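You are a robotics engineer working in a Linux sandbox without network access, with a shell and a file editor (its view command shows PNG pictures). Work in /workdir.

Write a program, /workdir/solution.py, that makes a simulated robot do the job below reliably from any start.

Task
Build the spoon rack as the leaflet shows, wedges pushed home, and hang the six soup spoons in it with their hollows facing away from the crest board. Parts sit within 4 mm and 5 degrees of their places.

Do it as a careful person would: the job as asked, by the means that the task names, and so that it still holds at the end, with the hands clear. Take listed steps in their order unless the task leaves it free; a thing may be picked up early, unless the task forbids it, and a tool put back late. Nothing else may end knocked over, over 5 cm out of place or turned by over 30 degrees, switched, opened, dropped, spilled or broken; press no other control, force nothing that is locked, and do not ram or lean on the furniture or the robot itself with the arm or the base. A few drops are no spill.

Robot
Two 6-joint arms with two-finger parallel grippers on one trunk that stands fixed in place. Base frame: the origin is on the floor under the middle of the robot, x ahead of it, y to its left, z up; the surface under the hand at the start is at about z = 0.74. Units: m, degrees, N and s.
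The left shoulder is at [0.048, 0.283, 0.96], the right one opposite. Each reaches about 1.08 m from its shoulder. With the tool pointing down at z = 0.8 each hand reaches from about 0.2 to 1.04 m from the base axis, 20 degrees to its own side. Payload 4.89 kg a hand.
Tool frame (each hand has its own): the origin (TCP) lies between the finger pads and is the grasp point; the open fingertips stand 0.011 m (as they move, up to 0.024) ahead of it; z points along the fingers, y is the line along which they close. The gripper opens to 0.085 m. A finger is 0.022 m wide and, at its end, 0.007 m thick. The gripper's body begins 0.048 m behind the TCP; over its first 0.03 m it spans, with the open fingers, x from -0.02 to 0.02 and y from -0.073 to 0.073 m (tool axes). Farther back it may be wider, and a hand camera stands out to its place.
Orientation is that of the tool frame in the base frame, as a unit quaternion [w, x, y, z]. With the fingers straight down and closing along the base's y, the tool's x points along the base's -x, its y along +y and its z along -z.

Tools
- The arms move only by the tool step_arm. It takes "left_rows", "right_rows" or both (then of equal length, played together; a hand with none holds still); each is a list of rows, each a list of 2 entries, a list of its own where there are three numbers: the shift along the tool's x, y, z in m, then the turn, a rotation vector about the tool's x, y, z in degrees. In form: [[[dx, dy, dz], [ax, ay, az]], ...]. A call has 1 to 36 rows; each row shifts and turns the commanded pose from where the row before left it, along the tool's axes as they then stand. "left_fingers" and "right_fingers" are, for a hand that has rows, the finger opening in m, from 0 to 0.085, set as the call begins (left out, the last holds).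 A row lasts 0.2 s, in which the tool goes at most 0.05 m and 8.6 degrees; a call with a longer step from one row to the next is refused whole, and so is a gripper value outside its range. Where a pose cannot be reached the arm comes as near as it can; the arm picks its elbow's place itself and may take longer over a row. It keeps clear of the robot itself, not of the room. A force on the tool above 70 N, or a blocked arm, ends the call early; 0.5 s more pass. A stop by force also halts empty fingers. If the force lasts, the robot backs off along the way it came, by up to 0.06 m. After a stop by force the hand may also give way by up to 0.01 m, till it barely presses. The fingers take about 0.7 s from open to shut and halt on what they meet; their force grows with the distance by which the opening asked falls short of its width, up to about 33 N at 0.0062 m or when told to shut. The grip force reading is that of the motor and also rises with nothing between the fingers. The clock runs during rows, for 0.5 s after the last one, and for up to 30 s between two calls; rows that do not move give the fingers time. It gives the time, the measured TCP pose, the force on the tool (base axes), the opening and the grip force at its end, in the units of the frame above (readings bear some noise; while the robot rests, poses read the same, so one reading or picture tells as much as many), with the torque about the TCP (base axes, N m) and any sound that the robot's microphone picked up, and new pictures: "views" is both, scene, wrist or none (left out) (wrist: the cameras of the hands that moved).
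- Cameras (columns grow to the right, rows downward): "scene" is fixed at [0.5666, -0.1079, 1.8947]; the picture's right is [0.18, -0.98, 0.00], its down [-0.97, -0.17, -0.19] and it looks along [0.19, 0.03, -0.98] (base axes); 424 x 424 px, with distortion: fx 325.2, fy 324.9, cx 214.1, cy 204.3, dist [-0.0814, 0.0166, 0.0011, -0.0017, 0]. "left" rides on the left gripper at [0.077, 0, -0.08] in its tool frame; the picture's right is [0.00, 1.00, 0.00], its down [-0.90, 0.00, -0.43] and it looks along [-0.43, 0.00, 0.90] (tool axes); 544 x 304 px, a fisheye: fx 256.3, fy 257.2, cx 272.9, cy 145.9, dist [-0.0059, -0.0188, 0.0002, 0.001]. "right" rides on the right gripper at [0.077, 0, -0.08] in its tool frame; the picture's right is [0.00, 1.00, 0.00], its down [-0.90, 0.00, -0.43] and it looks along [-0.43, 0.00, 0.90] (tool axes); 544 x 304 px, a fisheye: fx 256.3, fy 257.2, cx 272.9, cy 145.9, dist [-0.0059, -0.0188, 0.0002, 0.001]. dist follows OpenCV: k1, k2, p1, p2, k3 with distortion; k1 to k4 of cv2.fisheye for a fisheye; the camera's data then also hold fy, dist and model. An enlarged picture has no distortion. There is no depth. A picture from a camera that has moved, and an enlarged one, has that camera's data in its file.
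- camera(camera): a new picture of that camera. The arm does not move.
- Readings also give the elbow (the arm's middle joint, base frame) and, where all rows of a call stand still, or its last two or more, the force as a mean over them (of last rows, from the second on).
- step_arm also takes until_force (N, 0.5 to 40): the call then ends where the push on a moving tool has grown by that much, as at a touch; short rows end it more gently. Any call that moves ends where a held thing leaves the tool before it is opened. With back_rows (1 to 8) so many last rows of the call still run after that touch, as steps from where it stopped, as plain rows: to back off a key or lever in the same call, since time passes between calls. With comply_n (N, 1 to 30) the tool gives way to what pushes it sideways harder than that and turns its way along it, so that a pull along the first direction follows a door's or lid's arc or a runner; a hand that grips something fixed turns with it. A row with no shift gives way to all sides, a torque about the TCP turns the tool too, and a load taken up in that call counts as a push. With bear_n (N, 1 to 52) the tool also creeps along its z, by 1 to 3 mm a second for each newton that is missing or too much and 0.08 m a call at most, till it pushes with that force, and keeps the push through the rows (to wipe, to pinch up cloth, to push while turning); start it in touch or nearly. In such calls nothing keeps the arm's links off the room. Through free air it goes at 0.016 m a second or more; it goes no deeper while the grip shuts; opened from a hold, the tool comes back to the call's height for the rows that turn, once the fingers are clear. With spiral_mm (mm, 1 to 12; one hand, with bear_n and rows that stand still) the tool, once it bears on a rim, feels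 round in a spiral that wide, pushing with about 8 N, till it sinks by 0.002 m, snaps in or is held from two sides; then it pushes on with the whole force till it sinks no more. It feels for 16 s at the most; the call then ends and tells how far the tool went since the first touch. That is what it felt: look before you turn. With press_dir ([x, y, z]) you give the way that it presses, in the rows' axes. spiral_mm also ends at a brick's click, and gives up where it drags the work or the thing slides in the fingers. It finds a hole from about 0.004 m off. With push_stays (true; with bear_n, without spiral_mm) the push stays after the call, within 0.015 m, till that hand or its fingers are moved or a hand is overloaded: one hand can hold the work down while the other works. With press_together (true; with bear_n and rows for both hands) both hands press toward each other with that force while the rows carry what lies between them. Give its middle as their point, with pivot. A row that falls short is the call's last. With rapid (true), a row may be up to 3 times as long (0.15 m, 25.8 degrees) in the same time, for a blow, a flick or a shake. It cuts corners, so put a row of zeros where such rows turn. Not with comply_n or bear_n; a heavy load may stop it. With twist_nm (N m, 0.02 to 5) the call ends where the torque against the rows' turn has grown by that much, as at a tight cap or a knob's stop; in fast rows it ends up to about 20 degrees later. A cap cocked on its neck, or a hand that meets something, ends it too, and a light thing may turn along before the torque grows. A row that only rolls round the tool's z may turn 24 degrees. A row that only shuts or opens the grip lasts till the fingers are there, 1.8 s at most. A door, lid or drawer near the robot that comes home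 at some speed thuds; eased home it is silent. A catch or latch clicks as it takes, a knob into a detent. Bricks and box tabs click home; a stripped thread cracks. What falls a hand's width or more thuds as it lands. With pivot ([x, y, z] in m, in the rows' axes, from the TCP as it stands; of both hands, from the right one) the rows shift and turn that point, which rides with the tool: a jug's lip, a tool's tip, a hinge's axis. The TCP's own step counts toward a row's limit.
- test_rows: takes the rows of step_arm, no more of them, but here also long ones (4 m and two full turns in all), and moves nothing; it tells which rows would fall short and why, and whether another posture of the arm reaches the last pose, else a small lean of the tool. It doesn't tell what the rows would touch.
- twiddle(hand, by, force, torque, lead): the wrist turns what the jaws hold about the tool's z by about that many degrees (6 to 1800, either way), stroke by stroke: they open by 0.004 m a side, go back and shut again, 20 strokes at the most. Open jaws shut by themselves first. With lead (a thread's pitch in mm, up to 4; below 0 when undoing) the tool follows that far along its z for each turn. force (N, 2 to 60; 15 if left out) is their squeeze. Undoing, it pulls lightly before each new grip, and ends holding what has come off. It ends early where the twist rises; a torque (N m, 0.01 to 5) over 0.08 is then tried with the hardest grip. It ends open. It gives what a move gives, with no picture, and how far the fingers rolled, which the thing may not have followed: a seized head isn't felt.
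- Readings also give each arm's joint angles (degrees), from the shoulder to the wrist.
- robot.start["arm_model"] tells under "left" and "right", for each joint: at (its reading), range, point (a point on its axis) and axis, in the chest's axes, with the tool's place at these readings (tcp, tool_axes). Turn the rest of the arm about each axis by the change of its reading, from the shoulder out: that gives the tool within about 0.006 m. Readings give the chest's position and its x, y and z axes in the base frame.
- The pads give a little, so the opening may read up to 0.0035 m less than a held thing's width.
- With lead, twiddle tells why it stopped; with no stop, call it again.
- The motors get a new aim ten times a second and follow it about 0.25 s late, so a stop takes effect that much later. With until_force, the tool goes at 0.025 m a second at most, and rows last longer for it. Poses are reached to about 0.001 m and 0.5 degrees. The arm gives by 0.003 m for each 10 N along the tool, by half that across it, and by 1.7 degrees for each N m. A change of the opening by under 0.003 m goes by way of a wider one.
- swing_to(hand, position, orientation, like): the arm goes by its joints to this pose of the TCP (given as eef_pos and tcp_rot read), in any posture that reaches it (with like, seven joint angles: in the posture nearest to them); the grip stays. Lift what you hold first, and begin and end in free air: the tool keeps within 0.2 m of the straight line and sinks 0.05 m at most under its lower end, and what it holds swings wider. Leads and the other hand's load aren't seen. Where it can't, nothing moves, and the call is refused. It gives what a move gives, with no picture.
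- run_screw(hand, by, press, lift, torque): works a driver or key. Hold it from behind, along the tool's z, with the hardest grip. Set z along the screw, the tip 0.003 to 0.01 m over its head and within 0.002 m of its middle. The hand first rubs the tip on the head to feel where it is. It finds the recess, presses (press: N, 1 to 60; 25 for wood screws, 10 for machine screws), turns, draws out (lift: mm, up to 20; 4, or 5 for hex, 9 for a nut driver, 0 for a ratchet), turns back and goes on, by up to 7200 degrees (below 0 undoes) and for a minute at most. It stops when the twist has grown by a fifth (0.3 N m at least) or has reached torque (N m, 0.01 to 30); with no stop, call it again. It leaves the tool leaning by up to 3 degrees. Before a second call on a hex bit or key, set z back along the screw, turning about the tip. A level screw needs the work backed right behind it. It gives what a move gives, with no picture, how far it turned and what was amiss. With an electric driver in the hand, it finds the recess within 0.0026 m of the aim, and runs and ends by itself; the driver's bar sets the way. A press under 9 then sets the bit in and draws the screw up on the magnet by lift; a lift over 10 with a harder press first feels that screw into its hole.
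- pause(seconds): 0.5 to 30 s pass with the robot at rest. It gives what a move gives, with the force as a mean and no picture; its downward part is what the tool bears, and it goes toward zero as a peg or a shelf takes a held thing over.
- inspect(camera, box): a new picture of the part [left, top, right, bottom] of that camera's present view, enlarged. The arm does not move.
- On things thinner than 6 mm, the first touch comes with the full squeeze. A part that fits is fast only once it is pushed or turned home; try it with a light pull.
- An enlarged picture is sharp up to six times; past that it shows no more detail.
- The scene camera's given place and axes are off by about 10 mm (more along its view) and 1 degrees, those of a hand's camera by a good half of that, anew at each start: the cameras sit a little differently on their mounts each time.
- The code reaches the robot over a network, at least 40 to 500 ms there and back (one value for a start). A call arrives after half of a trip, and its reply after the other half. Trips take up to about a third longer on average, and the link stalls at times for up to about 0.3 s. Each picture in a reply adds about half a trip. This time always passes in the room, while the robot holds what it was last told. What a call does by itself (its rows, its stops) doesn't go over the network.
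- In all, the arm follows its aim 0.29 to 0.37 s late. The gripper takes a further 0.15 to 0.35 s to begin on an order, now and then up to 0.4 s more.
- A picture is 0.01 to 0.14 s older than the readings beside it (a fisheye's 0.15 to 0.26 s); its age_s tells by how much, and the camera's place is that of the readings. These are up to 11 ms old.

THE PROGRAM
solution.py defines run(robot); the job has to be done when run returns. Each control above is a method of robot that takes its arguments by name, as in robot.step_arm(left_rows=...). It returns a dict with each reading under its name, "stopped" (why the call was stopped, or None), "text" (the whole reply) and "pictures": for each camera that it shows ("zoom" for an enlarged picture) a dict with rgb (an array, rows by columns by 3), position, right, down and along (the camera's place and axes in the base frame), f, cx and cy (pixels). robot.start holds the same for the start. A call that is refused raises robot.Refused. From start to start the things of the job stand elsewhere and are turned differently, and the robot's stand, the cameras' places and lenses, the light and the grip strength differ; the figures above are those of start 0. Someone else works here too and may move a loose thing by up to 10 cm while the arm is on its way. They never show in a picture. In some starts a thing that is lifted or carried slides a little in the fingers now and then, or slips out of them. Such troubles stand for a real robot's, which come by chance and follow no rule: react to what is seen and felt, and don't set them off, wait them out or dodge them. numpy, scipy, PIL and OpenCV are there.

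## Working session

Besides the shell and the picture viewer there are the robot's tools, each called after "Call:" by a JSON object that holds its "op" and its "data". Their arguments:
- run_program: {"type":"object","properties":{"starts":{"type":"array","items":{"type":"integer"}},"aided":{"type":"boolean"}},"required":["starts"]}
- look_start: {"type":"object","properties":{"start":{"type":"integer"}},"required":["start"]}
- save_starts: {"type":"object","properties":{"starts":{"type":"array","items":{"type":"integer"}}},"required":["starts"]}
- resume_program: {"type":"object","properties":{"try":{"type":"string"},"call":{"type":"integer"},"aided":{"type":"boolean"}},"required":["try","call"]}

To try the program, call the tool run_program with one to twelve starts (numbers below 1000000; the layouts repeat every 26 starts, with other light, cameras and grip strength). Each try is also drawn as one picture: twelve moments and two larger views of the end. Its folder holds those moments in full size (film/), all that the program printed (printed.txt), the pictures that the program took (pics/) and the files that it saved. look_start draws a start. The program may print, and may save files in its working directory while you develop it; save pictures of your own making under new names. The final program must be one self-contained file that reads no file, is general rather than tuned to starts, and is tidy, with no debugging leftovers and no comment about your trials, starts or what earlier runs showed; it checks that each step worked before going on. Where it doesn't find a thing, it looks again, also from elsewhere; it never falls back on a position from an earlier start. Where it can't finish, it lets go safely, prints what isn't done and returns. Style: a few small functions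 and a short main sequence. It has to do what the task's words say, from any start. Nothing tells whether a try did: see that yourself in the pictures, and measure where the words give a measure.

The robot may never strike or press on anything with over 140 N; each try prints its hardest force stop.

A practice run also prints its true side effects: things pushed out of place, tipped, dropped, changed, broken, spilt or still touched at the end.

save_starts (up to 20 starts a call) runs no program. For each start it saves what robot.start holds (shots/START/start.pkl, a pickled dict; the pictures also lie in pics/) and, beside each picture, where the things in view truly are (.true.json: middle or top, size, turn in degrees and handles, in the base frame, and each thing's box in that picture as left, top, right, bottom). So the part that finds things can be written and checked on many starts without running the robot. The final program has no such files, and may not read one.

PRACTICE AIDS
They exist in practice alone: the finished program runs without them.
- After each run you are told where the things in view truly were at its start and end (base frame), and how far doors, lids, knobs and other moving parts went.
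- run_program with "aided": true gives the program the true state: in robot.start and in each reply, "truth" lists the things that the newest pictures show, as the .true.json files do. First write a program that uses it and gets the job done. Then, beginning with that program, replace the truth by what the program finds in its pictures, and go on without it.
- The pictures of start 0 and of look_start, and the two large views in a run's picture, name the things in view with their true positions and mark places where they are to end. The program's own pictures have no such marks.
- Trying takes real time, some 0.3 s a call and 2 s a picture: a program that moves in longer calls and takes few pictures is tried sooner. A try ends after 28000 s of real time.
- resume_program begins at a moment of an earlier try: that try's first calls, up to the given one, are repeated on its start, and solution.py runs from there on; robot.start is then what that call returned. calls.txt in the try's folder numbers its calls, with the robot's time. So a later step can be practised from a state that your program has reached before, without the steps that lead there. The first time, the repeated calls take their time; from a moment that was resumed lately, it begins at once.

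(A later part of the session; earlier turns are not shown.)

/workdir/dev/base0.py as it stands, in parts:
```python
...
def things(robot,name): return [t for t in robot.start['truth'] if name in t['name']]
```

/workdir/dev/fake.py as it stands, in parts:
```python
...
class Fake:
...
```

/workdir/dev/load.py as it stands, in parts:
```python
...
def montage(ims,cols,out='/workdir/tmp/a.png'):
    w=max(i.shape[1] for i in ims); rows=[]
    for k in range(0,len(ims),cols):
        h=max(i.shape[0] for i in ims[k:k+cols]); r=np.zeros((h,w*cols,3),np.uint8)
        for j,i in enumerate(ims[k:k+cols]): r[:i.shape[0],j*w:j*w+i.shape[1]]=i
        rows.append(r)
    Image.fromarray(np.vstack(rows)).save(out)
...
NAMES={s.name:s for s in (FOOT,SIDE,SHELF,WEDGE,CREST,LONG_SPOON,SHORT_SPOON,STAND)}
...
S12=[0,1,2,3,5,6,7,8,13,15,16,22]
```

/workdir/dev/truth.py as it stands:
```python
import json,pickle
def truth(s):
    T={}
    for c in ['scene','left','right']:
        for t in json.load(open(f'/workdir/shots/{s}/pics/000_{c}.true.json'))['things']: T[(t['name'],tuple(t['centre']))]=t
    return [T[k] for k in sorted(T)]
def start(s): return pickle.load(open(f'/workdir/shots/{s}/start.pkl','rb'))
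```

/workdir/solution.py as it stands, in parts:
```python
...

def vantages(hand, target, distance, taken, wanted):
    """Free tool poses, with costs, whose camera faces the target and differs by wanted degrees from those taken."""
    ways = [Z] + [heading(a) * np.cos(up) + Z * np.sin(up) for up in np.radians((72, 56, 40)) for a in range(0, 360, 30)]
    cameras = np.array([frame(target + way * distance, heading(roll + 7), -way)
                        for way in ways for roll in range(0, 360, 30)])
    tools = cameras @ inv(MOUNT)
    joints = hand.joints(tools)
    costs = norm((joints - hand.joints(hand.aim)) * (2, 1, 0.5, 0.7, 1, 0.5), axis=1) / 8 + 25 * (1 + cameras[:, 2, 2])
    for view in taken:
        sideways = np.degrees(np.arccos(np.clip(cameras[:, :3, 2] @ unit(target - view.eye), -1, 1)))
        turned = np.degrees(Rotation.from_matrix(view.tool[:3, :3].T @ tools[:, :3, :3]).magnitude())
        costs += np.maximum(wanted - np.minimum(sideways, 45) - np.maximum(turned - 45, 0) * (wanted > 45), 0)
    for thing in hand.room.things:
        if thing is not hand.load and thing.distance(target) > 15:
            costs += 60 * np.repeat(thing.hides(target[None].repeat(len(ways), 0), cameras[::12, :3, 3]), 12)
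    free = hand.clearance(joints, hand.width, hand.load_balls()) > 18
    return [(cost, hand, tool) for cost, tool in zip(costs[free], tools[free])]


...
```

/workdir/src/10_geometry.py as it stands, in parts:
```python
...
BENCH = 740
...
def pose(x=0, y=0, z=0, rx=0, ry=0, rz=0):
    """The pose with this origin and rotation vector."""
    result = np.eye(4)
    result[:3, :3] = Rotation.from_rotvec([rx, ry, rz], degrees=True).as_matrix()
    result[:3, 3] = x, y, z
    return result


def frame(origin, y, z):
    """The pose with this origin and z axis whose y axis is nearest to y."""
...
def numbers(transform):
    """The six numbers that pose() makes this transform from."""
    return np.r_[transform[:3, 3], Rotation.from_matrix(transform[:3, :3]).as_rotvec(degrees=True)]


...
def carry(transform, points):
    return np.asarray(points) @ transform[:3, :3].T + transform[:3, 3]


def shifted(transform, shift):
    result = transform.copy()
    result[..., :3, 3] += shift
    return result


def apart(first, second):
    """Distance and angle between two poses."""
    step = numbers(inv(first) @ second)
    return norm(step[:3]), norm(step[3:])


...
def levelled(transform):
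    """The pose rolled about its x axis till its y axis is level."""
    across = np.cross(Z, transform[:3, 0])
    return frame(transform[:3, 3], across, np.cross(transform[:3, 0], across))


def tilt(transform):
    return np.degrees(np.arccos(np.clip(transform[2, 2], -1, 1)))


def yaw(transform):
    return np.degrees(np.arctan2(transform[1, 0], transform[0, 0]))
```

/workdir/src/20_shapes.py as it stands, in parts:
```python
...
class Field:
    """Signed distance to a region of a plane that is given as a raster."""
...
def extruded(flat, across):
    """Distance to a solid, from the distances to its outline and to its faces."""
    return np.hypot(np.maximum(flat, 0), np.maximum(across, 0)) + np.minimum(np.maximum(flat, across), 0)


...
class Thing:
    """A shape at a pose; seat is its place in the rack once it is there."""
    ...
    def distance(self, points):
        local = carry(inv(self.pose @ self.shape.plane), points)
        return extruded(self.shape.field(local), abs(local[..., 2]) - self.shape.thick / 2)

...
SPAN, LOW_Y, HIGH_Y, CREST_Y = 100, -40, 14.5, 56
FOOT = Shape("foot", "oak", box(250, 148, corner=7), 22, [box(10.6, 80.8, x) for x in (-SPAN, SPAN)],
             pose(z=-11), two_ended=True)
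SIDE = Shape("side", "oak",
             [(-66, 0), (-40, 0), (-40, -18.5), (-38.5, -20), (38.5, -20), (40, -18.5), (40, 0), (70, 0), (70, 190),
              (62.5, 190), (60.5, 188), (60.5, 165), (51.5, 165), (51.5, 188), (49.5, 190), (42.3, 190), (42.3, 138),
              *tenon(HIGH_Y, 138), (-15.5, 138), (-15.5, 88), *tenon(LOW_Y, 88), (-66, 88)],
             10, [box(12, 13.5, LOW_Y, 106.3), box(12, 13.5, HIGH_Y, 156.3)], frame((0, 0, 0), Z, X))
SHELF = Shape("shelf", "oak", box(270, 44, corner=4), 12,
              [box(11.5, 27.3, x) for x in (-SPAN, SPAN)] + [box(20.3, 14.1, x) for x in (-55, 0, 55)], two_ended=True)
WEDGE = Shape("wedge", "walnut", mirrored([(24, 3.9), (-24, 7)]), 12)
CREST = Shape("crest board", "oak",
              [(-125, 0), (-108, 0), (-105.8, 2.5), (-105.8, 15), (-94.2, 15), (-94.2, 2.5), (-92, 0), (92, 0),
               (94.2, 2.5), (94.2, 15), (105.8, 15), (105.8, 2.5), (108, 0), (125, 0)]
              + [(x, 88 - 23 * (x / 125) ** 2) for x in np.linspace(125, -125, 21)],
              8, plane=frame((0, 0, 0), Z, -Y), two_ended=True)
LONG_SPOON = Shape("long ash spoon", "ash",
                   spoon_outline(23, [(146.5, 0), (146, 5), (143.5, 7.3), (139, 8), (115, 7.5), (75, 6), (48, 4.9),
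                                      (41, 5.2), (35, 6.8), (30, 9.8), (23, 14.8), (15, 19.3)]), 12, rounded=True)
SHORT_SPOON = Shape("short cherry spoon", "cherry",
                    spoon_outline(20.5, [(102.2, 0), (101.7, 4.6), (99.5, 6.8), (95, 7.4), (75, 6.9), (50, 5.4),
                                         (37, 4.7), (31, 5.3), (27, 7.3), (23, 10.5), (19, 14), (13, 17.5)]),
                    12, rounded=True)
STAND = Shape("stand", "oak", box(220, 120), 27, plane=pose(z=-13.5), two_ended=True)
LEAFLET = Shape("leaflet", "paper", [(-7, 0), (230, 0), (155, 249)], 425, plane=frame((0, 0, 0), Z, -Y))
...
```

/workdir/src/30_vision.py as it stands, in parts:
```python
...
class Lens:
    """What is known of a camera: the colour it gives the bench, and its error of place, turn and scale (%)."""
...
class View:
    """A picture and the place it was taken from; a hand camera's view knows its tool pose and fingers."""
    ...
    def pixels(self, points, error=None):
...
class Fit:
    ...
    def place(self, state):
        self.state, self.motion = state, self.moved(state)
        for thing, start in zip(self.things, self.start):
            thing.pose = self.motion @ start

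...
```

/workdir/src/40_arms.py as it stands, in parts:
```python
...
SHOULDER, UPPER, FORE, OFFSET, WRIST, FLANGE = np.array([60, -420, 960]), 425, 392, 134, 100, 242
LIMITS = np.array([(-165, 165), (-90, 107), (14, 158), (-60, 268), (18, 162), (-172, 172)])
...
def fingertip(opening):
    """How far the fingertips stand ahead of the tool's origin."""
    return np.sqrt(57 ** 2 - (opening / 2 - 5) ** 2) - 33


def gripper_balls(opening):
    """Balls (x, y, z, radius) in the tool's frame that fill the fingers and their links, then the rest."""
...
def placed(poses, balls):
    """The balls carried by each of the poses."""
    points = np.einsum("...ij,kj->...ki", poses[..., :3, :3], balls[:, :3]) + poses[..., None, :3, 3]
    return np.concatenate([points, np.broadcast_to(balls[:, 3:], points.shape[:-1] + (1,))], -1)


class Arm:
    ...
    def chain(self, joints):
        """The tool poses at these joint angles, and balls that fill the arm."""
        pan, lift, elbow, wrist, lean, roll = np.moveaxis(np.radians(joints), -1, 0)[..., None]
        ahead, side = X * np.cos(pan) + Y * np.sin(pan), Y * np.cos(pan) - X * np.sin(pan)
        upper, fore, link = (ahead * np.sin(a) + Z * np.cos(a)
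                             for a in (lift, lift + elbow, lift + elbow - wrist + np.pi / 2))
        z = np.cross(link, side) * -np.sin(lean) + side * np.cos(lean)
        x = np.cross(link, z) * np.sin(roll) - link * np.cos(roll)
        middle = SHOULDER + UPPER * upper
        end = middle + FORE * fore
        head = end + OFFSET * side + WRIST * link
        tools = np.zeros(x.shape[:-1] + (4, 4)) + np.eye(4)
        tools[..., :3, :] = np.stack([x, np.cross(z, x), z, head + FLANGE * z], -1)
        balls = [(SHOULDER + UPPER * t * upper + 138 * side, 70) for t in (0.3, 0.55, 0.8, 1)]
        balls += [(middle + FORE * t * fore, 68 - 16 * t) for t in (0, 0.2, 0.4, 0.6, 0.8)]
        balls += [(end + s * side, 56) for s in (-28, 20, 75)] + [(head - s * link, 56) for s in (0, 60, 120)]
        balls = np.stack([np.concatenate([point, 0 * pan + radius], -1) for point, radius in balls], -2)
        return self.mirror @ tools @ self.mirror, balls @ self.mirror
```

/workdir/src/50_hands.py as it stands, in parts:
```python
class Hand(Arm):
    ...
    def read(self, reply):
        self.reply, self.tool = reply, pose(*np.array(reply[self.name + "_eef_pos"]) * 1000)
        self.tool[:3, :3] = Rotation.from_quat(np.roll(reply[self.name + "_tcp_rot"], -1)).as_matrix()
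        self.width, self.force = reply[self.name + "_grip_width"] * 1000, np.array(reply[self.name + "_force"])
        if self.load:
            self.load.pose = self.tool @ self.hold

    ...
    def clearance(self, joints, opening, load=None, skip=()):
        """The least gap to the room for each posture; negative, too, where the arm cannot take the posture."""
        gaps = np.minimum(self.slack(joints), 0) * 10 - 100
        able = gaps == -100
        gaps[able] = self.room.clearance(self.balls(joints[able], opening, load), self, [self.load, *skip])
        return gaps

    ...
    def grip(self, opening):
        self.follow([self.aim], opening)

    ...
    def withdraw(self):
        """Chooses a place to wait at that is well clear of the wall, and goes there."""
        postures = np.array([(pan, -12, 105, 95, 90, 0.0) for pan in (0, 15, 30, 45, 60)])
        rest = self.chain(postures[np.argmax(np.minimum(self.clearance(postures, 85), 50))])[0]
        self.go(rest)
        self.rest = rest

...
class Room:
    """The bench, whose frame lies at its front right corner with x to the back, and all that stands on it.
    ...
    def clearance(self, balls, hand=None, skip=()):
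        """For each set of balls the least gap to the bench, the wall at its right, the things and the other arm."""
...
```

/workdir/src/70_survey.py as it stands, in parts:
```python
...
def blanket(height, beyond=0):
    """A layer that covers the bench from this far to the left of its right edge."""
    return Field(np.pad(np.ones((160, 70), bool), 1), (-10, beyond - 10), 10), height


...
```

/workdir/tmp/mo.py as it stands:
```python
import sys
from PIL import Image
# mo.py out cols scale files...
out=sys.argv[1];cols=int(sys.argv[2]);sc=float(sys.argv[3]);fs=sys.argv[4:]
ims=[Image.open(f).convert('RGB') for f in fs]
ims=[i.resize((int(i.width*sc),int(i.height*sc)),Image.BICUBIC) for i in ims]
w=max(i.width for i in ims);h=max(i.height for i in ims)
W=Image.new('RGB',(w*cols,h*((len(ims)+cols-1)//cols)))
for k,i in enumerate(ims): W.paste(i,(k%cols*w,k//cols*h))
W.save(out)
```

```bash
cd /workdir; export OMP_NUM_THREADS=1 OPENBLAS_NUM_THREADS=1
python - <<'E'
s=open('src/60_plans.py').read()
i=s.index('def vantages')
open('src/55_views.py','w').write("# ---------------------------------------------------------------- where to look from\n\n"+s[i:])
E
cat > src/60_plans.py <<'E'
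# ---------------------------------------------------------------- how to hold a part and where to put it

BACK, GAP, LIFT = 40, 28, 34 * Z


class Grips:
    """Ways to hold a part: tool poses in its frame, each with a cost; width is what lies between the fingers.

    The fingers close along the part's axis "across" and come from above, leaning by each of the tilts. A spot is a
    point with its cost; with lying, the point lies under the part, and the fingertips' lowest corner stays above it.
    """

    def __init__(self, shape, width, spare, across, spots, tilts, lying=True):
        self.width, self.opening, poses, costs = width, width + spare, [], []
        along = np.cross(across, Z)
        for (point, extra), lean, sign in itertools.product(spots, np.radians(tilts), (1, -1)):
            sine = np.sin(lean)
            z = along * sine - Z * np.cos(lean)
            tip = along * 13 * sine * abs(sine) + Z * (1.5 + 11 * abs(sine)) if lying else 13 * z
            poses.append(frame(point + tip - z * fingertip(width), sign * across, z))
            costs.append(extra + lean ** 2)
        balls = placed(np.array(poses), gripper_balls(self.opening))
        free = (Thing(shape, pose()).distance(balls[..., :3]) - balls[..., 3]).min(1) > min(spare / 6, 3)
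        self.poses, self.costs = np.array(poses)[free], np.array(costs)[free]


TILTS = range(-70, 71, 10)
GRIPS = {FOOT: Grips(FOOT, 19.7, 4.8, X, [((x, 0, -7), 0) for x in (-115.15, 115.15)], (-16, -8, 0, 8, 16)),
         SIDE: Grips(SIDE, 10, 24, X, [((0, 14.5, 132), 0), ((0, -2, 124), 0.1), ((0, -34, 76), 0.6)], TILTS, False),
         SHELF: Grips(SHELF, 44, 14, Y, [((x, 0, -6), (x / 60) ** 2) for x in (-70, -45, -22, 0, 22, 45, 70)], TILTS),
         CREST: Grips(CREST, 8, 24, Y, [((x, 0, 70 - abs(x) / 8), (x / 60) ** 2) for x in range(-80, 81, 20)], TILTS, False),
         WEDGE: Grips(WEDGE, 13, 16, Y, [((-20, 0, -6), 0)], range(-50, 51, 10)),
         LONG_SPOON: Grips(LONG_SPOON, 25, 16, Y, [((46, 0, -6), 0)], range(-40, 41, 10)),
         SHORT_SPOON: Grips(SHORT_SPOON, 23, 16, Y, [((38, 0, -6), 0)], range(-40, 41, 10))}


class Seat:
    """A place in the rack: the part's pose when it is let go, the direction it comes from, and how deep it goes in."""

    def __init__(self, name, shape, where, out, depth):
        self.name, self.shape, self.pose, self.out, self.depth = name, shape, where, out, depth
        self.stage = out * (depth + GAP) + Z * 12 * (shape is WEDGE)


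def hanging(x, y, z):
    return frame((x, y, z), X, -Y)


SEATS = ([Seat("a side", SIDE, pose(x), Z, 20) for x in (SPAN, -SPAN)]
         + [Seat("the lower shelf", SHELF, pose(0, LOW_Y, 94), Z, 35),
            Seat("the upper shelf", SHELF, pose(0, HIGH_Y, 144), Z, 35)]
         + [Seat("a wedge", WEDGE, pose(end * (SPAN + 6), y, z, rz=90 + 90 * end), end * X, 23)
            for y, z in ((LOW_Y, 106), (HIGH_Y, 156)) for end in (1, -1)]
         + [Seat("the crest board", CREST, pose(0, CREST_Y, 150), Z, 40)]
         + [Seat("a long spoon", LONG_SPOON, hanging(x, HIGH_Y, 150 + 66), Z, 81) for x in (0, 55, -55)]
         + [Seat("a short spoon", SHORT_SPOON, hanging(x, LOW_Y, 100 + 57), Z, 46) for x in (0, 55, -55)])


def strains(room, shape, places, lift, skip, wanted=True):
    """How hard it is to hold a part at a place and to lift it off, by place, hand and grip; infinite if impossible."""
    grips = GRIPS[shape]
    tools = np.array(places)[:, None] @ grips.poses
    tests = np.stack([tools, shifted(tools, 4 * Z), tools @ pose(z=-BACK), shifted(tools, lift)], 2)
    costs = np.full((len(tools), 2, len(grips.poses)), np.inf)
    for index, hand in enumerate(room.hands):
        joints = hand.joints(tests)
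        slack = hand.slack(joints).min(-1)
        able = (slack > 2) & np.broadcast_to(wanted, costs.shape)[:, index]
        gaps = hand.clearance(joints[able], grips.opening, skip=skip)
        cost = np.maximum(14 - slack[able], 0) / 6 + np.maximum((0, 5, 15, 15) - gaps, 0) @ (0, 0.5, 0.1, 0.1)
        costs[:, index][able] = np.where((gaps > (0.2, 0.2, 6, 6)).all(1), cost, np.inf)
    return costs


def rolled(thing):
    return thing.shape.rounded and apart(thing.pose, levelled(thing.pose))[1] > 12


def footing(thing):
    """The pose by which a thing is gripped: a spoon that lies rolled is gripped as if it were level."""
    where = levelled(thing.pose) if rolled(thing) else thing.pose
    lowest = carry(where, thing.shape.balls[:, :3])[:, 2].min()
    return shifted(where, Z * np.clip(BENCH - lowest, 0, 3))


def taking(room, thing):
    """The cost of taking a thing up, by hand and grip."""
    return GRIPS[thing.shape].costs + strains(room, thing.shape, [footing(thing)], LIFT, [thing])[0]


def seating(room, seat, site, skip, wanted=True):
    """The cost of putting a part in its seat with the foot at this site, by the part's turn, hand and grip."""
    places = [site @ seat.pose @ turn for turn in seat.shape.turns]
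    return strains(room, seat.shape, places, site[:3, :3] @ seat.stage, skip, wanted)
E
cat >> dev/load.py <<'E'
exec(open('/workdir/dev/fake.py').read())
NAMES[LEAFLET.name]=LEAFLET
def load_room(s):
    D=pickle.load(open(f'/workdir/tmp/room{s}.pkl','rb')); room=Room(Fake(s)); room.bench,room.length,room.wall=D['bench'],D['length'],-30
    room.layers=[blanket(265)]
    for hand in room.hands: hand.withdraw()
    room.wall=30; room.things=[Thing(NAMES[n],p) for n,p in D['things']]
    room.rack=[t for t in room.things if t.shape is FOOT]; room.stock=[t for t in room.things if t.shape in (STAND,SIDE,CREST)]
    room.layers=[blanket(130,room.length),(Field(D['clutter'],CORNER,CELL),11)]
    return room
E
cat > tmp/p1.py <<'E'
exec(open('/workdir/dev/load.py').read())
print({k.name:len(g.poses) for k,g in GRIPS.items()})
for s in map(int,sys.argv[1:]):
    room=load_room(s); t0=time.time()
    print(s,'rest',[h.joints(h.rest)[0].round() for h in room.hands],'foot',numbers(room.rack[0].pose)[[0,1,5]])
    takes={t:taking(room,t) for t in room.things if t.shape in GRIPS}
    print('  take',' '.join('%s:%.1f/%.1f'%(t.shape.name[:3],*c.min(1)) for t,c in takes.items()))
    foot=room.rack[0]; site=foot.pose
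    if (site[:3,1]@room.bench[:3,0])<0: site=site@pose(rz=180)
    out=[]
    for seat in SEATS:
        put=seating(room,seat,site,[t for t in room.things if t.shape is seat.shape and not t.seat]).min(0)
        d=[(c+put).min(1) for t,c in takes.items() if t.shape is seat.shape]
        out.append('%s:%.1f/%.1f%s'%(seat.shape.name[:3],*(put+GRIPS[seat.shape].costs).min(1),np.array(d).min(1).round(1)))
        th=Thing(seat.shape,site@seat.pose); th.seat=seat; room.things.append(th)
    print('  put',' '.join(out),'t%.1f'%(time.time()-t0))
E
python tmp/p1.py 0 1 3 5 6 7 8 13 16
```

```text
{'foot': 8, 'side': 46, 'shelf': 158, 'crest board': 198, 'wedge': 22, 'long ash spoon': 18, 'short cherry spoon': 18}
0 rest [np.float64(-0.0), np.float64(-0.0)] foot [900.26  27.49  84.14]
  take foo:1.2/0.1 sid:0.0/inf sid:0.0/inf cre:0.1/inf she:0.0/0.0 she:0.0/0.0 lon:0.5/0.0 lon:inf/0.1 lon:0.1/0.0 sho:inf/0.0 sho:inf/inf sho:inf/inf wed:0.0/inf wed:1.5/inf wed:0.0/0.1 wed:1.0/inf
  put sid:0.3/0.1[0.3 0.3] sid:0.0/0.9[0. 0.] she:0.1/0.1[0.1 0.1] she:inf/0.9[0.9 0.9] wed:inf/0.8[inf inf inf inf] wed:inf/inf[inf inf inf inf] wed:inf/0.1[inf inf inf inf] wed:inf/inf[inf inf inf inf] cre:inf/2.6[inf] lon:0.0/0.0[0.  0.1 0. ] lon:0.5/0.5[0.7 0.5 0.8] lon:0.5/0.5[0.7 0.5 0.8] sho:0.0/0.0[inf inf inf] sho:0.5/0.5[inf inf inf] sho:0.5/0.5[inf inf inf] t1.5
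1 rest [np.float64(-0.0), np.float64(45.0)] foot [621.83 590.95 147.34]
  take foo:0.1/inf sid:0.0/inf sid:0.0/inf cre:0.1/inf she:0.0/1.5 she:0.0/inf lon:0.0/0.1 lon:0.0/0.1 lon:0.0/inf sho:0.0/inf sho:0.0/inf sho:0.0/inf wed:0.1/1.0 wed:0.0/inf wed:0.0/inf wed:0.0/inf
  put sid:0.0/inf[0. 0.] sid:0.0/inf[0. 0.] she:0.0/inf[0. 0.] she:0.0/inf[0. 0.] wed:0.8/inf[inf 0.8 0.8 inf] wed:0.8/inf[inf 0.8 0.8 inf] wed:0.0/inf[1.8 0.  0.  0.3] wed:0.0/inf[1.8 0.  0.  0.3] cre:0.0/inf[0.1] lon:0.0/inf[ 0.  0. inf] lon:0.5/inf[0.5 0.5 inf] lon:0.5/inf[0.5 0.5 inf] sho:0.0/inf[0.  0.  0.1] sho:0.5/inf[2.3 0.9 0.5] sho:0.5/inf[2.3 0.9 0.5] t1.6
3 rest [np.float64(-0.0), np.float64(-0.0)] foot [844.01 -25.79  91.07]
  take foo:1.4/0.1 sid:0.0/inf sid:0.0/0.4 cre:0.1/inf she:0.0/0.0 she:0.0/0.0 lon:inf/inf lon:inf/inf lon:0.0/0.0 sho:0.5/0.0 sho:inf/inf sho:inf/0.0 wed:0.0/0.0 wed:0.0/inf wed:0.0/0.0 wed:inf/inf
  put sid:0.3/0.0[0.3 0.3] sid:0.0/0.1[0. 0.] she:0.0/0.0[0. 0.] she:0.3/0.1[0.1 0.1] wed:inf/1.3[1.3 inf 1.3 inf] wed:inf/inf[inf inf inf inf] wed:inf/0.0[ 0. inf  0. inf] wed:inf/inf[inf inf inf inf] cre:1.0/0.9[1.2] lon:0.0/0.0[inf inf  0.] lon:0.5/0.5[inf inf 0.5] lon:0.5/0.5[inf inf 0.5] sho:0.0/0.0[ 0. inf inf] sho:0.5/0.5[0.5 inf inf] sho:0.5/0.5[0.5 inf inf] t2.0
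5 rest [np.float64(-0.0), np.float64(-0.0)] foot [866.11 -53.41  88.67]
  take foo:inf/0.1 sid:0.0/1.8 sid:0.0/0.6 cre:0.1/inf she:0.0/0.0 she:0.0/0.0 lon:inf/0.0 lon:0.1/0.0 lon:inf/0.3 sho:inf/0.5 sho:inf/inf sho:inf/0.0 wed:0.0/inf wed:0.0/0.1 wed:0.0/inf wed:0.0/0.0
  put sid:0.5/0.0[0.5 0.5] sid:0.0/0.1[0. 0.] she:0.1/0.0[0. 0.] she:0.9/0.3[0.3 0.3] wed:inf/2.2[inf 2.2 inf inf] wed:inf/inf[inf inf inf inf] wed:inf/0.0[inf 0.1 inf inf] wed:inf/inf[inf inf inf inf] cre:3.6/1.4[inf] lon:0.0/0.0[0.  0.  0.3] lon:0.5/0.5[0.5 0.5 0.5] lon:0.5/0.5[0.5 0.5 0.5] sho:0.1/0.0[0.5 inf 0. ] sho:0.5/0.5[0.5 inf 0.9] sho:0.5/0.5[0.5 inf 0.9] t2.1
6 rest [np.float64(-0.0), np.float64(-0.0)] foot [895.06 -24.18  94.39]
  take foo:0.3/0.1 sid:0.0/inf sid:0.0/1.7 cre:0.1/inf she:0.0/0.0 she:0.0/0.0 lon:inf/0.5 lon:inf/inf lon:0.3/0.0 sho:inf/inf sho:inf/0.0 sho:inf/0.0 wed:0.0/inf wed:0.0/inf wed:0.0/inf wed:inf/inf
  put sid:0.6/0.0[0.6 0.6] sid:0.0/0.3[0. 0.] she:0.1/0.0[0. 0.] she:0.9/2.6[0.9 0.9] wed:inf/1.3[inf inf inf inf] wed:inf/inf[inf inf inf inf] wed:inf/0.7[inf inf inf inf] wed:inf/inf[inf inf inf inf] cre:2.7/inf[4.6] lon:0.0/0.0[0.5 inf 0. ] lon:0.5/0.5[0.5 inf 0.6] lon:0.5/0.5[0.5 inf 0.6] sho:0.0/0.1[inf inf 2.2] sho:0.5/0.5[inf 2.3 2.4] sho:0.5/0.5[inf 2.3 1.8] t1.8
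7 rest [np.float64(-0.0), np.float64(-0.0)] foot [944.95 -22.69  93.48]
  take foo:0.2/0.1 sid:0.0/inf sid:0.0/0.9 cre:0.1/inf she:0.0/0.0 she:0.0/0.0 lon:inf/inf lon:inf/0.0 lon:0.3/0.0 sho:inf/0.0 sho:inf/0.0 sho:inf/inf wed:0.2/inf wed:0.1/inf wed:inf/inf wed:inf/inf
  put sid:1.4/0.1[1.4 0.9] sid:0.2/0.6[0.2 0.2] she:0.6/0.6[0.6 0.6] she:inf/inf[inf inf] wed:inf/1.3[inf inf inf inf] wed:inf/inf[inf inf inf inf] wed:inf/inf[inf inf inf inf] wed:inf/inf[inf inf inf inf] cre:inf/inf[inf] lon:0.0/0.0[inf  0.  0.] lon:0.8/0.5[inf 0.8 0.8] lon:0.5/0.5[inf 0.8 0.8] sho:0.0/0.1[inf inf inf] sho:0.5/0.5[inf inf inf] sho:0.5/0.5[inf inf inf] t1.3
8 rest [np.float64(-0.0), np.float64(-0.0)] foot [855.11 -30.01  89.9 ]
  take foo:inf/0.1 sid:0.0/0.9 sid:0.0/0.4 cre:0.1/1.9 she:0.0/0.0 she:0.0/0.0 lon:0.3/0.0 lon:inf/1.7 lon:0.0/0.0 sho:inf/inf sho:inf/inf sho:inf/0.0 wed:0.0/inf wed:0.0/inf wed:0.0/0.0
  put sid:0.3/0.0[0.3 0.3] sid:0.0/0.1[0. 0.] she:0.0/0.0[0. 0.] she:0.4/0.2[0.2 0.2] wed:inf/1.3[inf inf inf] wed:inf/inf[inf inf inf] wed:inf/0.0[inf inf 0.3] wed:inf/inf[inf inf inf] cre:1.9/1.2[1.9] lon:0.0/0.0[0.  2.9 0. ] lon:0.5/0.5[0.5 3.4 0.5] lon:0.5/0.5[0.5 2.4 0.5] sho:0.0/0.0[inf inf  0.] sho:0.5/0.5[inf inf 0.5] sho:0.5/0.5[inf inf 0.5] t1.7
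13 rest [np.float64(-0.0), np.float64(-0.0)] foot [ 663.82 -565.26   46.09]
  take foo:inf/0.1 sid:1.3/0.0 sid:1.4/0.0 cre:0.9/0.1 she:0.5/0.0 she:inf/0.0 lon:inf/0.0 lon:inf/0.0 lon:inf/0.0 sho:inf/0.0 sho:inf/0.0 sho:inf/0.1 wed:inf/0.0 wed:inf/inf wed:inf/0.0 wed:inf/inf
  put sid:inf/0.0[0. 0.] sid:inf/0.0[0. 0.] she:inf/0.0[0. 0.] she:inf/0.0[0. 0.] wed:inf/0.8[inf inf 0.8 inf] wed:inf/inf[inf inf inf inf] wed:inf/0.0[inf inf  0. inf] wed:inf/0.0[inf inf  0. inf] cre:inf/0.0[0.1] lon:inf/0.0[ 0.  0. inf] lon:inf/0.5[0.5 0.5 inf] lon:inf/0.5[0.5 0.5 inf] sho:inf/0.1[0.1 0.1 0.1] sho:inf/0.5[2.  0.5 0.5] sho:inf/0.5[2.  0.5 0.5] t1.5
16 rest [np.float64(-0.0), np.float64(45.0)] foot [596.3  614.63 146.16]
  take foo:0.1/inf sid:0.0/inf sid:0.0/inf cre:0.1/inf she:0.0/inf she:0.0/0.4 lon:0.0/0.1 lon:0.6/inf lon:0.0/0.3 sho:0.0/inf sho:0.0/inf sho:0.0/inf wed:0.8/inf wed:0.0/inf wed:0.0/inf wed:0.3/inf
  put sid:0.0/inf[0. 0.] sid:0.0/inf[0. 0.] she:0.0/inf[0. 0.] she:0.0/inf[0. 0.] wed:0.8/inf[0.9 inf 0.8 inf] wed:1.5/inf[1.7 inf 1.5 inf] wed:0.0/inf[1.1 0.  0.  2.7] wed:0.7/inf[2.2 0.7 0.7 3.1] cre:0.0/inf[0.1] lon:0.0/inf[ 0. inf  0.] lon:0.5/inf[0.5 inf 0.5] lon:0.5/inf[0.5 inf 0.5] sho:0.1/inf[0.1 0.1 inf] sho:0.5/inf[2.3 0.9 inf] sho:0.8/inf[2.5 1.4 inf] t1.6
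```

```bash
cd /workdir; export OMP_NUM_THREADS=1 OPENBLAS_NUM_THREADS=1
cat >> dev/load.py <<'E'
def blame(room,hand,tool,opening,skip):
    j=hand.joints(tool); sl=hand.slack(j)
    if sl<2: return -100+sl,'reach j%d'%np.argmin(np.minimum(j-LIMITS[:,0],LIMITS[:,1]-j))+'=%.0f'%j[np.argmin(np.minimum(j-LIMITS[:,0],LIMITS[:,1]-j))]
    b=hand.balls(j,opening); loc=carry(inv(room.bench),b[:,:3]); c={'bench':loc[:,2],'wall':loc[:,1]+room.wall}
    for k,(f,h) in enumerate(room.layers): c['layer%d'%k]=extruded(f(loc),loc[:,2]-h)
    for k,t in enumerate(room.things):
        if t not in skip: c[t.shape.name+str(k)]=t.distance(b[:,:3])
    for o in room.hands:
        if o is not hand:
            idle=o.balls(o.joints(o.rest),85); idle=idle[idle[:,3]>20]; c['other arm']=(spatial.distance.cdist(b[:,:3],idle[:,:3])-idle[:,3]).min(1)-15
    n=min(c,key=lambda n:(c[n]-b[:,3]).min()); g=c[n]-b[:,3]; i=g.argmin()
    return g[i],'%s ball%d(r%.0f) sl%.0f'%(n,i,b[i,3],sl)
def why(room,shape,place,lift,skip,top=3):
    out=[]; G=GRIPS[shape]
    for hand in room.hands:
        for g in G.poses:
            t=place@g; r=[blame(room,hand,x,G.opening,skip) for x in (t,t@pose(z=-BACK),shifted(t,lift))]
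            k=int(np.argmin([r[0][0],r[1][0]-6,r[2][0]-6])); out.append((r[k][0]-6*(k>0),'%s lean%.0f cam%+.0f k%d %s'%(hand.name[0],np.degrees(np.arcsin(g[:3,2]@np.cross(g[:3,1],Z)*np.sign(g[0,1]+g[1,1]))),np.sign(g[:3,0]@(X+Y)),k,r[k][1])))
    return ' | '.join('%.0f %s'%o for o in sorted(out,reverse=True)[:top])
E
cat > tmp/p2.py <<'E'
exec(open('/workdir/dev/load.py').read())
for s in map(int,sys.argv[1:]):
    room=load_room(s)
    for t in room.things:
        if t.shape in GRIPS and not np.isfinite(taking(room,t).min()):
            print(s,t.shape.name,t.pose[:3,3].round(),'yaw%.0f tilt%.0f'%(yaw(t.pose),tilt(t.pose)),why(room,t.shape,footing(t),LIFT,[t],2))
E
python tmp/p2.py 0 1 2 3 5 6 7 8 13 15 16 22
```

```text
0 short cherry spoon [ 960. -369.  764.] yaw100 tilt6 -115 r lean-30 cam-1 k1 reach j2=5 | -115 r lean-30 cam+1 k1 reach j2=5
0 short cherry spoon [ 884. -487.  752.] yaw-21 tilt6 -63 r lean40 cam-1 k2 wall ball9(r56) sl54 | -75 r lean30 cam-1 k2 wall ball9(r56) sl54
2 short cherry spoon [ 957. -622.  750.] yaw162 tilt9 -67 r lean-40 cam+1 k2 wall ball9(r56) sl52 | -77 r lean-30 cam+1 k2 wall ball9(r56) sl53
2 wedge [ 884. -175.  747.] yaw-147 tilt0 -6 r lean-30 cam-1 k0 long ash spoon10 ball19(r4) sl17 | -6 r lean-30 cam+1 k0 long ash spoon10 ball42(r4) sl50
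3 long ash spoon [ 770. -418.  762.] yaw-180 tilt6 -4 r lean-10 cam-1 k2 wall ball9(r56) sl3 | -4 r lean-10 cam+1 k2 wall ball9(r56) sl53
3 long ash spoon [ 758. -521.  753.] yaw15 tilt4 -97 r lean-20 cam-1 k2 wall ball9(r56) sl32 | -97 r lean-20 cam+1 k2 wall ball9(r56) sl20
3 short cherry spoon [ 967. -350.  748.] yaw100 tilt9 -127 r lean-40 cam-1 k1 reach j2=-7 | -127 r lean-40 cam+1 k1 reach j2=-7
3 wedge [1066.   82.  746.] yaw-111 tilt0 -148 r lean-50 cam-1 k2 reach j2=-28 | -148 r lean-50 cam+1 k2 reach j2=-28
5 short cherry spoon [ 968. -366.  754.] yaw-92 tilt6 -122 r lean-10 cam-1 k1 reach j2=-2 | -122 r lean-10 cam+1 k1 reach j2=-2
6 long ash spoon [ 666. -357.  752.] yaw-85 tilt6 -0 r lean10 cam-1 k0 layer1 ball18(r0) sl48 | -0 r lean10 cam+1 k0 layer1 ball37(r0) sl48
6 short cherry spoon [1003. -459.  763.] yaw176 tilt1 -49 r lean-40 cam+1 k2 wall ball9(r56) sl50 | -50 r lean-30 cam+1 k2 wall ball9(r56) sl51
6 wedge [780. 181. 746.] yaw-92 tilt0 -2 l lean20 cam-1 k1 side2 ball34(r14) sl52 | -2 l lean20 cam+1 k1 side2 ball55(r14) sl52
7 long ash spoon [ 804. -416.  765.] yaw-180 tilt1 -14 r lean-30 cam-1 k2 wall ball9(r56) sl4 | -14 r lean-30 cam+1 k2 wall ball9(r56) sl47
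7 short cherry spoon [ 760. -501.  753.] yaw-27 tilt7 -60 r lean40 cam-1 k2 wall ball9(r56) sl53 | -60 r lean40 cam+1 k2 wall ball9(r56) sl3
7 wedge [1065.   82.  746.] yaw-126 tilt0 -141 r lean-50 cam-1 k2 reach j2=-21 | -141 r lean-50 cam+1 k2 reach j2=-21
7 wedge [820.  49. 746.] yaw85 tilt0 -2 l lean-30 cam-1 k0 shelf6 ball22(r7) sl42 | -2 l lean-20 cam-1 k0 shelf6 ball22(r7) sl44
8 short cherry spoon [ 923. -399.  763.] yaw180 tilt2 -5 r lean-20 cam+1 k2 wall ball9(r56) sl59 | -6 r lean-10 cam+1 k2 wall ball9(r56) sl57
8 short cherry spoon [ 868. -484.  751.] yaw-151 tilt5 -76 r lean20 cam-1 k2 wall ball9(r56) sl24 | -76 r lean20 cam+1 k2 wall ball9(r56) sl24
13 wedge [ 974. -184.  746.] yaw-82 tilt0 -124 r lean-30 cam-1 k1 reach j2=-4 | -124 r lean-30 cam+1 k1 reach j2=-4
13 wedge [ 778. -467.  746.] yaw134 tilt0 -4 r lean-50 cam-1 k0 foot0 ball22(r7) sl21 | -4 r lean-50 cam+1 k0 foot0 ball43(r7) sl42
15 short cherry spoon [ 951. -492.  753.] yaw-158 tilt8 -123 r lean10 cam-1 k1 reach j2=-3 | -123 r lean10 cam+1 k1 reach j2=-3
22 wedge [605.  56. 746.] yaw-108 tilt0 -1 r lean20 cam-1 k0 layer1 ball16(r0) sl27 | -1 r lean20 cam+1 k0 layer1 ball39(r0) sl44
```

```bash
cd /workdir; export OMP_NUM_THREADS=1 OPENBLAS_NUM_THREADS=1
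cat > tmp/p3.py <<'E'
exec(open('/workdir/dev/load.py').read())
m=start(0)['arm_model']['right']
for k,v in m.items():
    if isinstance(v,list) and isinstance(v[0],dict):
        for j in v: print(j)
    else: print(k,v)
print(start(0).keys())
for s in S12:
    D=pickle.load(open(f'/workdir/tmp/room{s}.pkl','rb')); B=D['bench']
    print(s,numbers(B)[[0,1,5]],'shoulder in bench',carry(inv(B),SHOULDER)[:2],[ (carry(inv(B),p[:3,3])[:2].round().tolist(),round(yaw(inv(B)@p))) for n,p in D['things'] if 'spoon' in n and carry(inv(B),p[:3,3])[1]<170])
E
python tmp/p3.py; python tmp/mo.py tmp/a.png 4 1 shots/{0,3,15,2,13,16,25,7}/pics/000_scene.png
```

```text
at [1.7, 10.34, 0.0, 93.05, 103.4, 90.0, 1.72]
range [[-170.0, 170.0], [-95.0, 112.0], [0.0, 0.0], [2.0, 164.0], [-66.0, 273.0], [-170.0, 170.0], [-175.0, 175.0]]
point [[0.06, -0.42, 0.0], [0.0559, -0.2821, 0.0], [0.0559, -0.2821, 0.0], [0.1361, -0.4107, 0.4181], [0.5173, -0.3994, 0.3273], [0.5135, -0.2725, 0.3273], [0.6134, -0.2695, 0.2273]]
axis [[0.0, 0.0, 1.0], [-0.0297, 0.9996, 0.0], [0.0, 0.0, 0.0], [-0.0297, 0.9996, 0.0], [0.0297, -0.9996, 0.0], [-0.9996, -0.0297, 0.0], [0.0, -0.0001, -1.0]]
slides [False, False, False, False, False, False, False]
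tcp [0.6135, -0.2695, 0.0852]
tool_axes [[-1.0, 0.0004, 0.0], [0.0004, 1.0, -0.0001], [0.0, -0.0001, -1.0]]
dict_keys(['stopped', 'text', 'time_s', 'left_eef_pos', 'left_tcp_rot', 'left_force', 'left_ft_torque', 'left_grip_width', 'left_grip_force', 'left_joint angles', 'left_elbow', 'right_eef_pos', 'right_tcp_rot', 'right_force', 'right_ft_torque', 'right_grip_width', 'right_grip_force', 'right_joint angles', 'right_elbow', 'chest position', 'chest axes', 'pictures', 'arm_model'])
0 [ 645. -570.    0.] shoulder in bench [-585.  150.] [([239.0, 83.0], -21)]
1 [782.5  52.5  45. ] shoulder in bench [-844.99  176.78] [([145.0, 29.0], 70), ([287.0, 119.0], -107)]
2 [ 640. -670.    0.] shoulder in bench [-580.  250.] [([85.0, 158.0], -90), ([302.0, 155.0], 173), ([317.0, 48.0], 162)]
3 [ 590. -565.    0.] shoulder in bench [-530.  145.] [([180.0, 147.0], -180), ([168.0, 44.0], 15)]
5 [ 590. -565.    0.] shoulder in bench [-530.  145.] [([95.0, 146.0], -100), ([252.0, 122.0], -93)]
6 [ 640. -570.    0.] shoulder in bench [-580.  150.] [([188.0, 141.0], -110), ([363.0, 111.0], 176)]
7 [ 640. -570.    0.] shoulder in bench [-580.  150.] [([164.0, 154.0], -180), ([120.0, 69.0], -27)]
8 [ 582.26 -564.89   -0.5 ] shoulder in bench [-523.5   140.33] [([19.0, 164.0], -14), ([339.0, 169.0], -180), ([285.0, 84.0], -150)]
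13 [  90. -750.  -45.] shoulder in bench [-254.56  212.13] [([58.0, 120.0], 21), ([263.0, 119.0], -99)]
15 [ 590. -570.    0.] shoulder in bench [-530.  150.] [([155.0, 48.0], 65), ([361.0, 78.0], -158)]
16 [782.5  52.5  45. ] shoulder in bench [-844.99  176.78] [([49.0, 32.0], 13), ([301.0, 53.0], 127)]
22 [ 590. -620.    0.] shoulder in bench [-530.  200.] [([96.0, 123.0], -60)]
```

View /workdir/tmp/a.png

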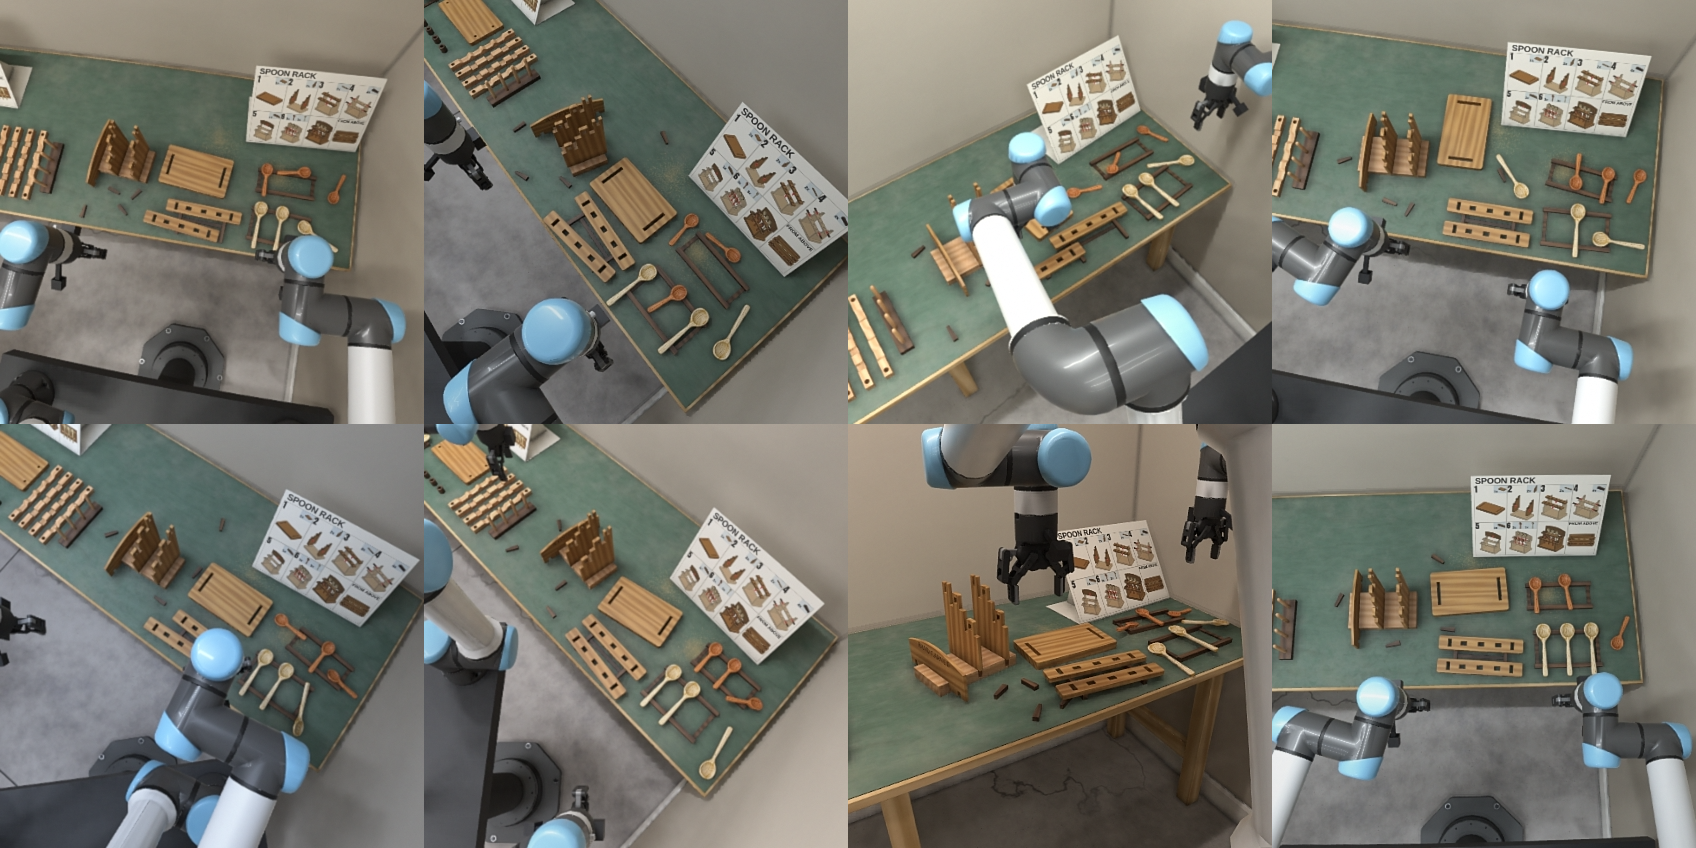

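```bash
cd /workdir; export OMP_NUM_THREADS=1 OPENBLAS_NUM_THREADS=1
python - <<'E'
p='src/40_arms.py'; s=open(p).read()
old=s[s.index("        balls = [(SHOULDER + UPPER * t"):s.index("        balls = np.stack([np.concatenate([point")]
new='''        balls = [(SHOULDER + UPPER * t * upper + 138 * side, 66) for t in (0.3, 0.55, 0.8, 1)] + [(middle + 20 * side, 62)]
        balls += [(middle + FORE * t * fore + 7 * side, 46) for t in (0.15, 0.3, 0.45, 0.6, 0.75, 0.88)]
        balls += [(end + s * side, 46) for s in (-12, 25, 62, 98)] + [(head - s * link, 46) for s in (0, 38, 76, 114)]
        balls += [(head + s * z, 46) for s in (-22, 22)]
'''
s=s.replace(old,new); open(p,'w').write(s)
E
cat > tmp/p4.py <<'E'
exec(open('/workdir/dev/load.py').read())
ims=[]
for s in (0,3,15,25,2,13):
    r=Fake(s); room=Room(r); p=r.start['pictures']['scene']; v=View(p,Lens(p)); k=2
    im=cv2.resize(p['rgb'],None,fx=k,fy=k,interpolation=cv2.INTER_CUBIC)
    for h in room.hands:
        for b in h.balls(h.joints(h.tool),85):
            d=carry(inv(v.nominal),b[:3])
            if b[3]>20 and d[2]>150 and norm(d[:2])/d[2]<1:
                c=v.pixels(b[:3]); cv2.circle(im,tuple(((c+.5)*k).astype(int)),int(p['f']*b[3]/d[2]*k),(255,0,255),1)
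    ims.append(im)
montage(ims,3)
E
python tmp/p4.py
```

```text
(no output)
```

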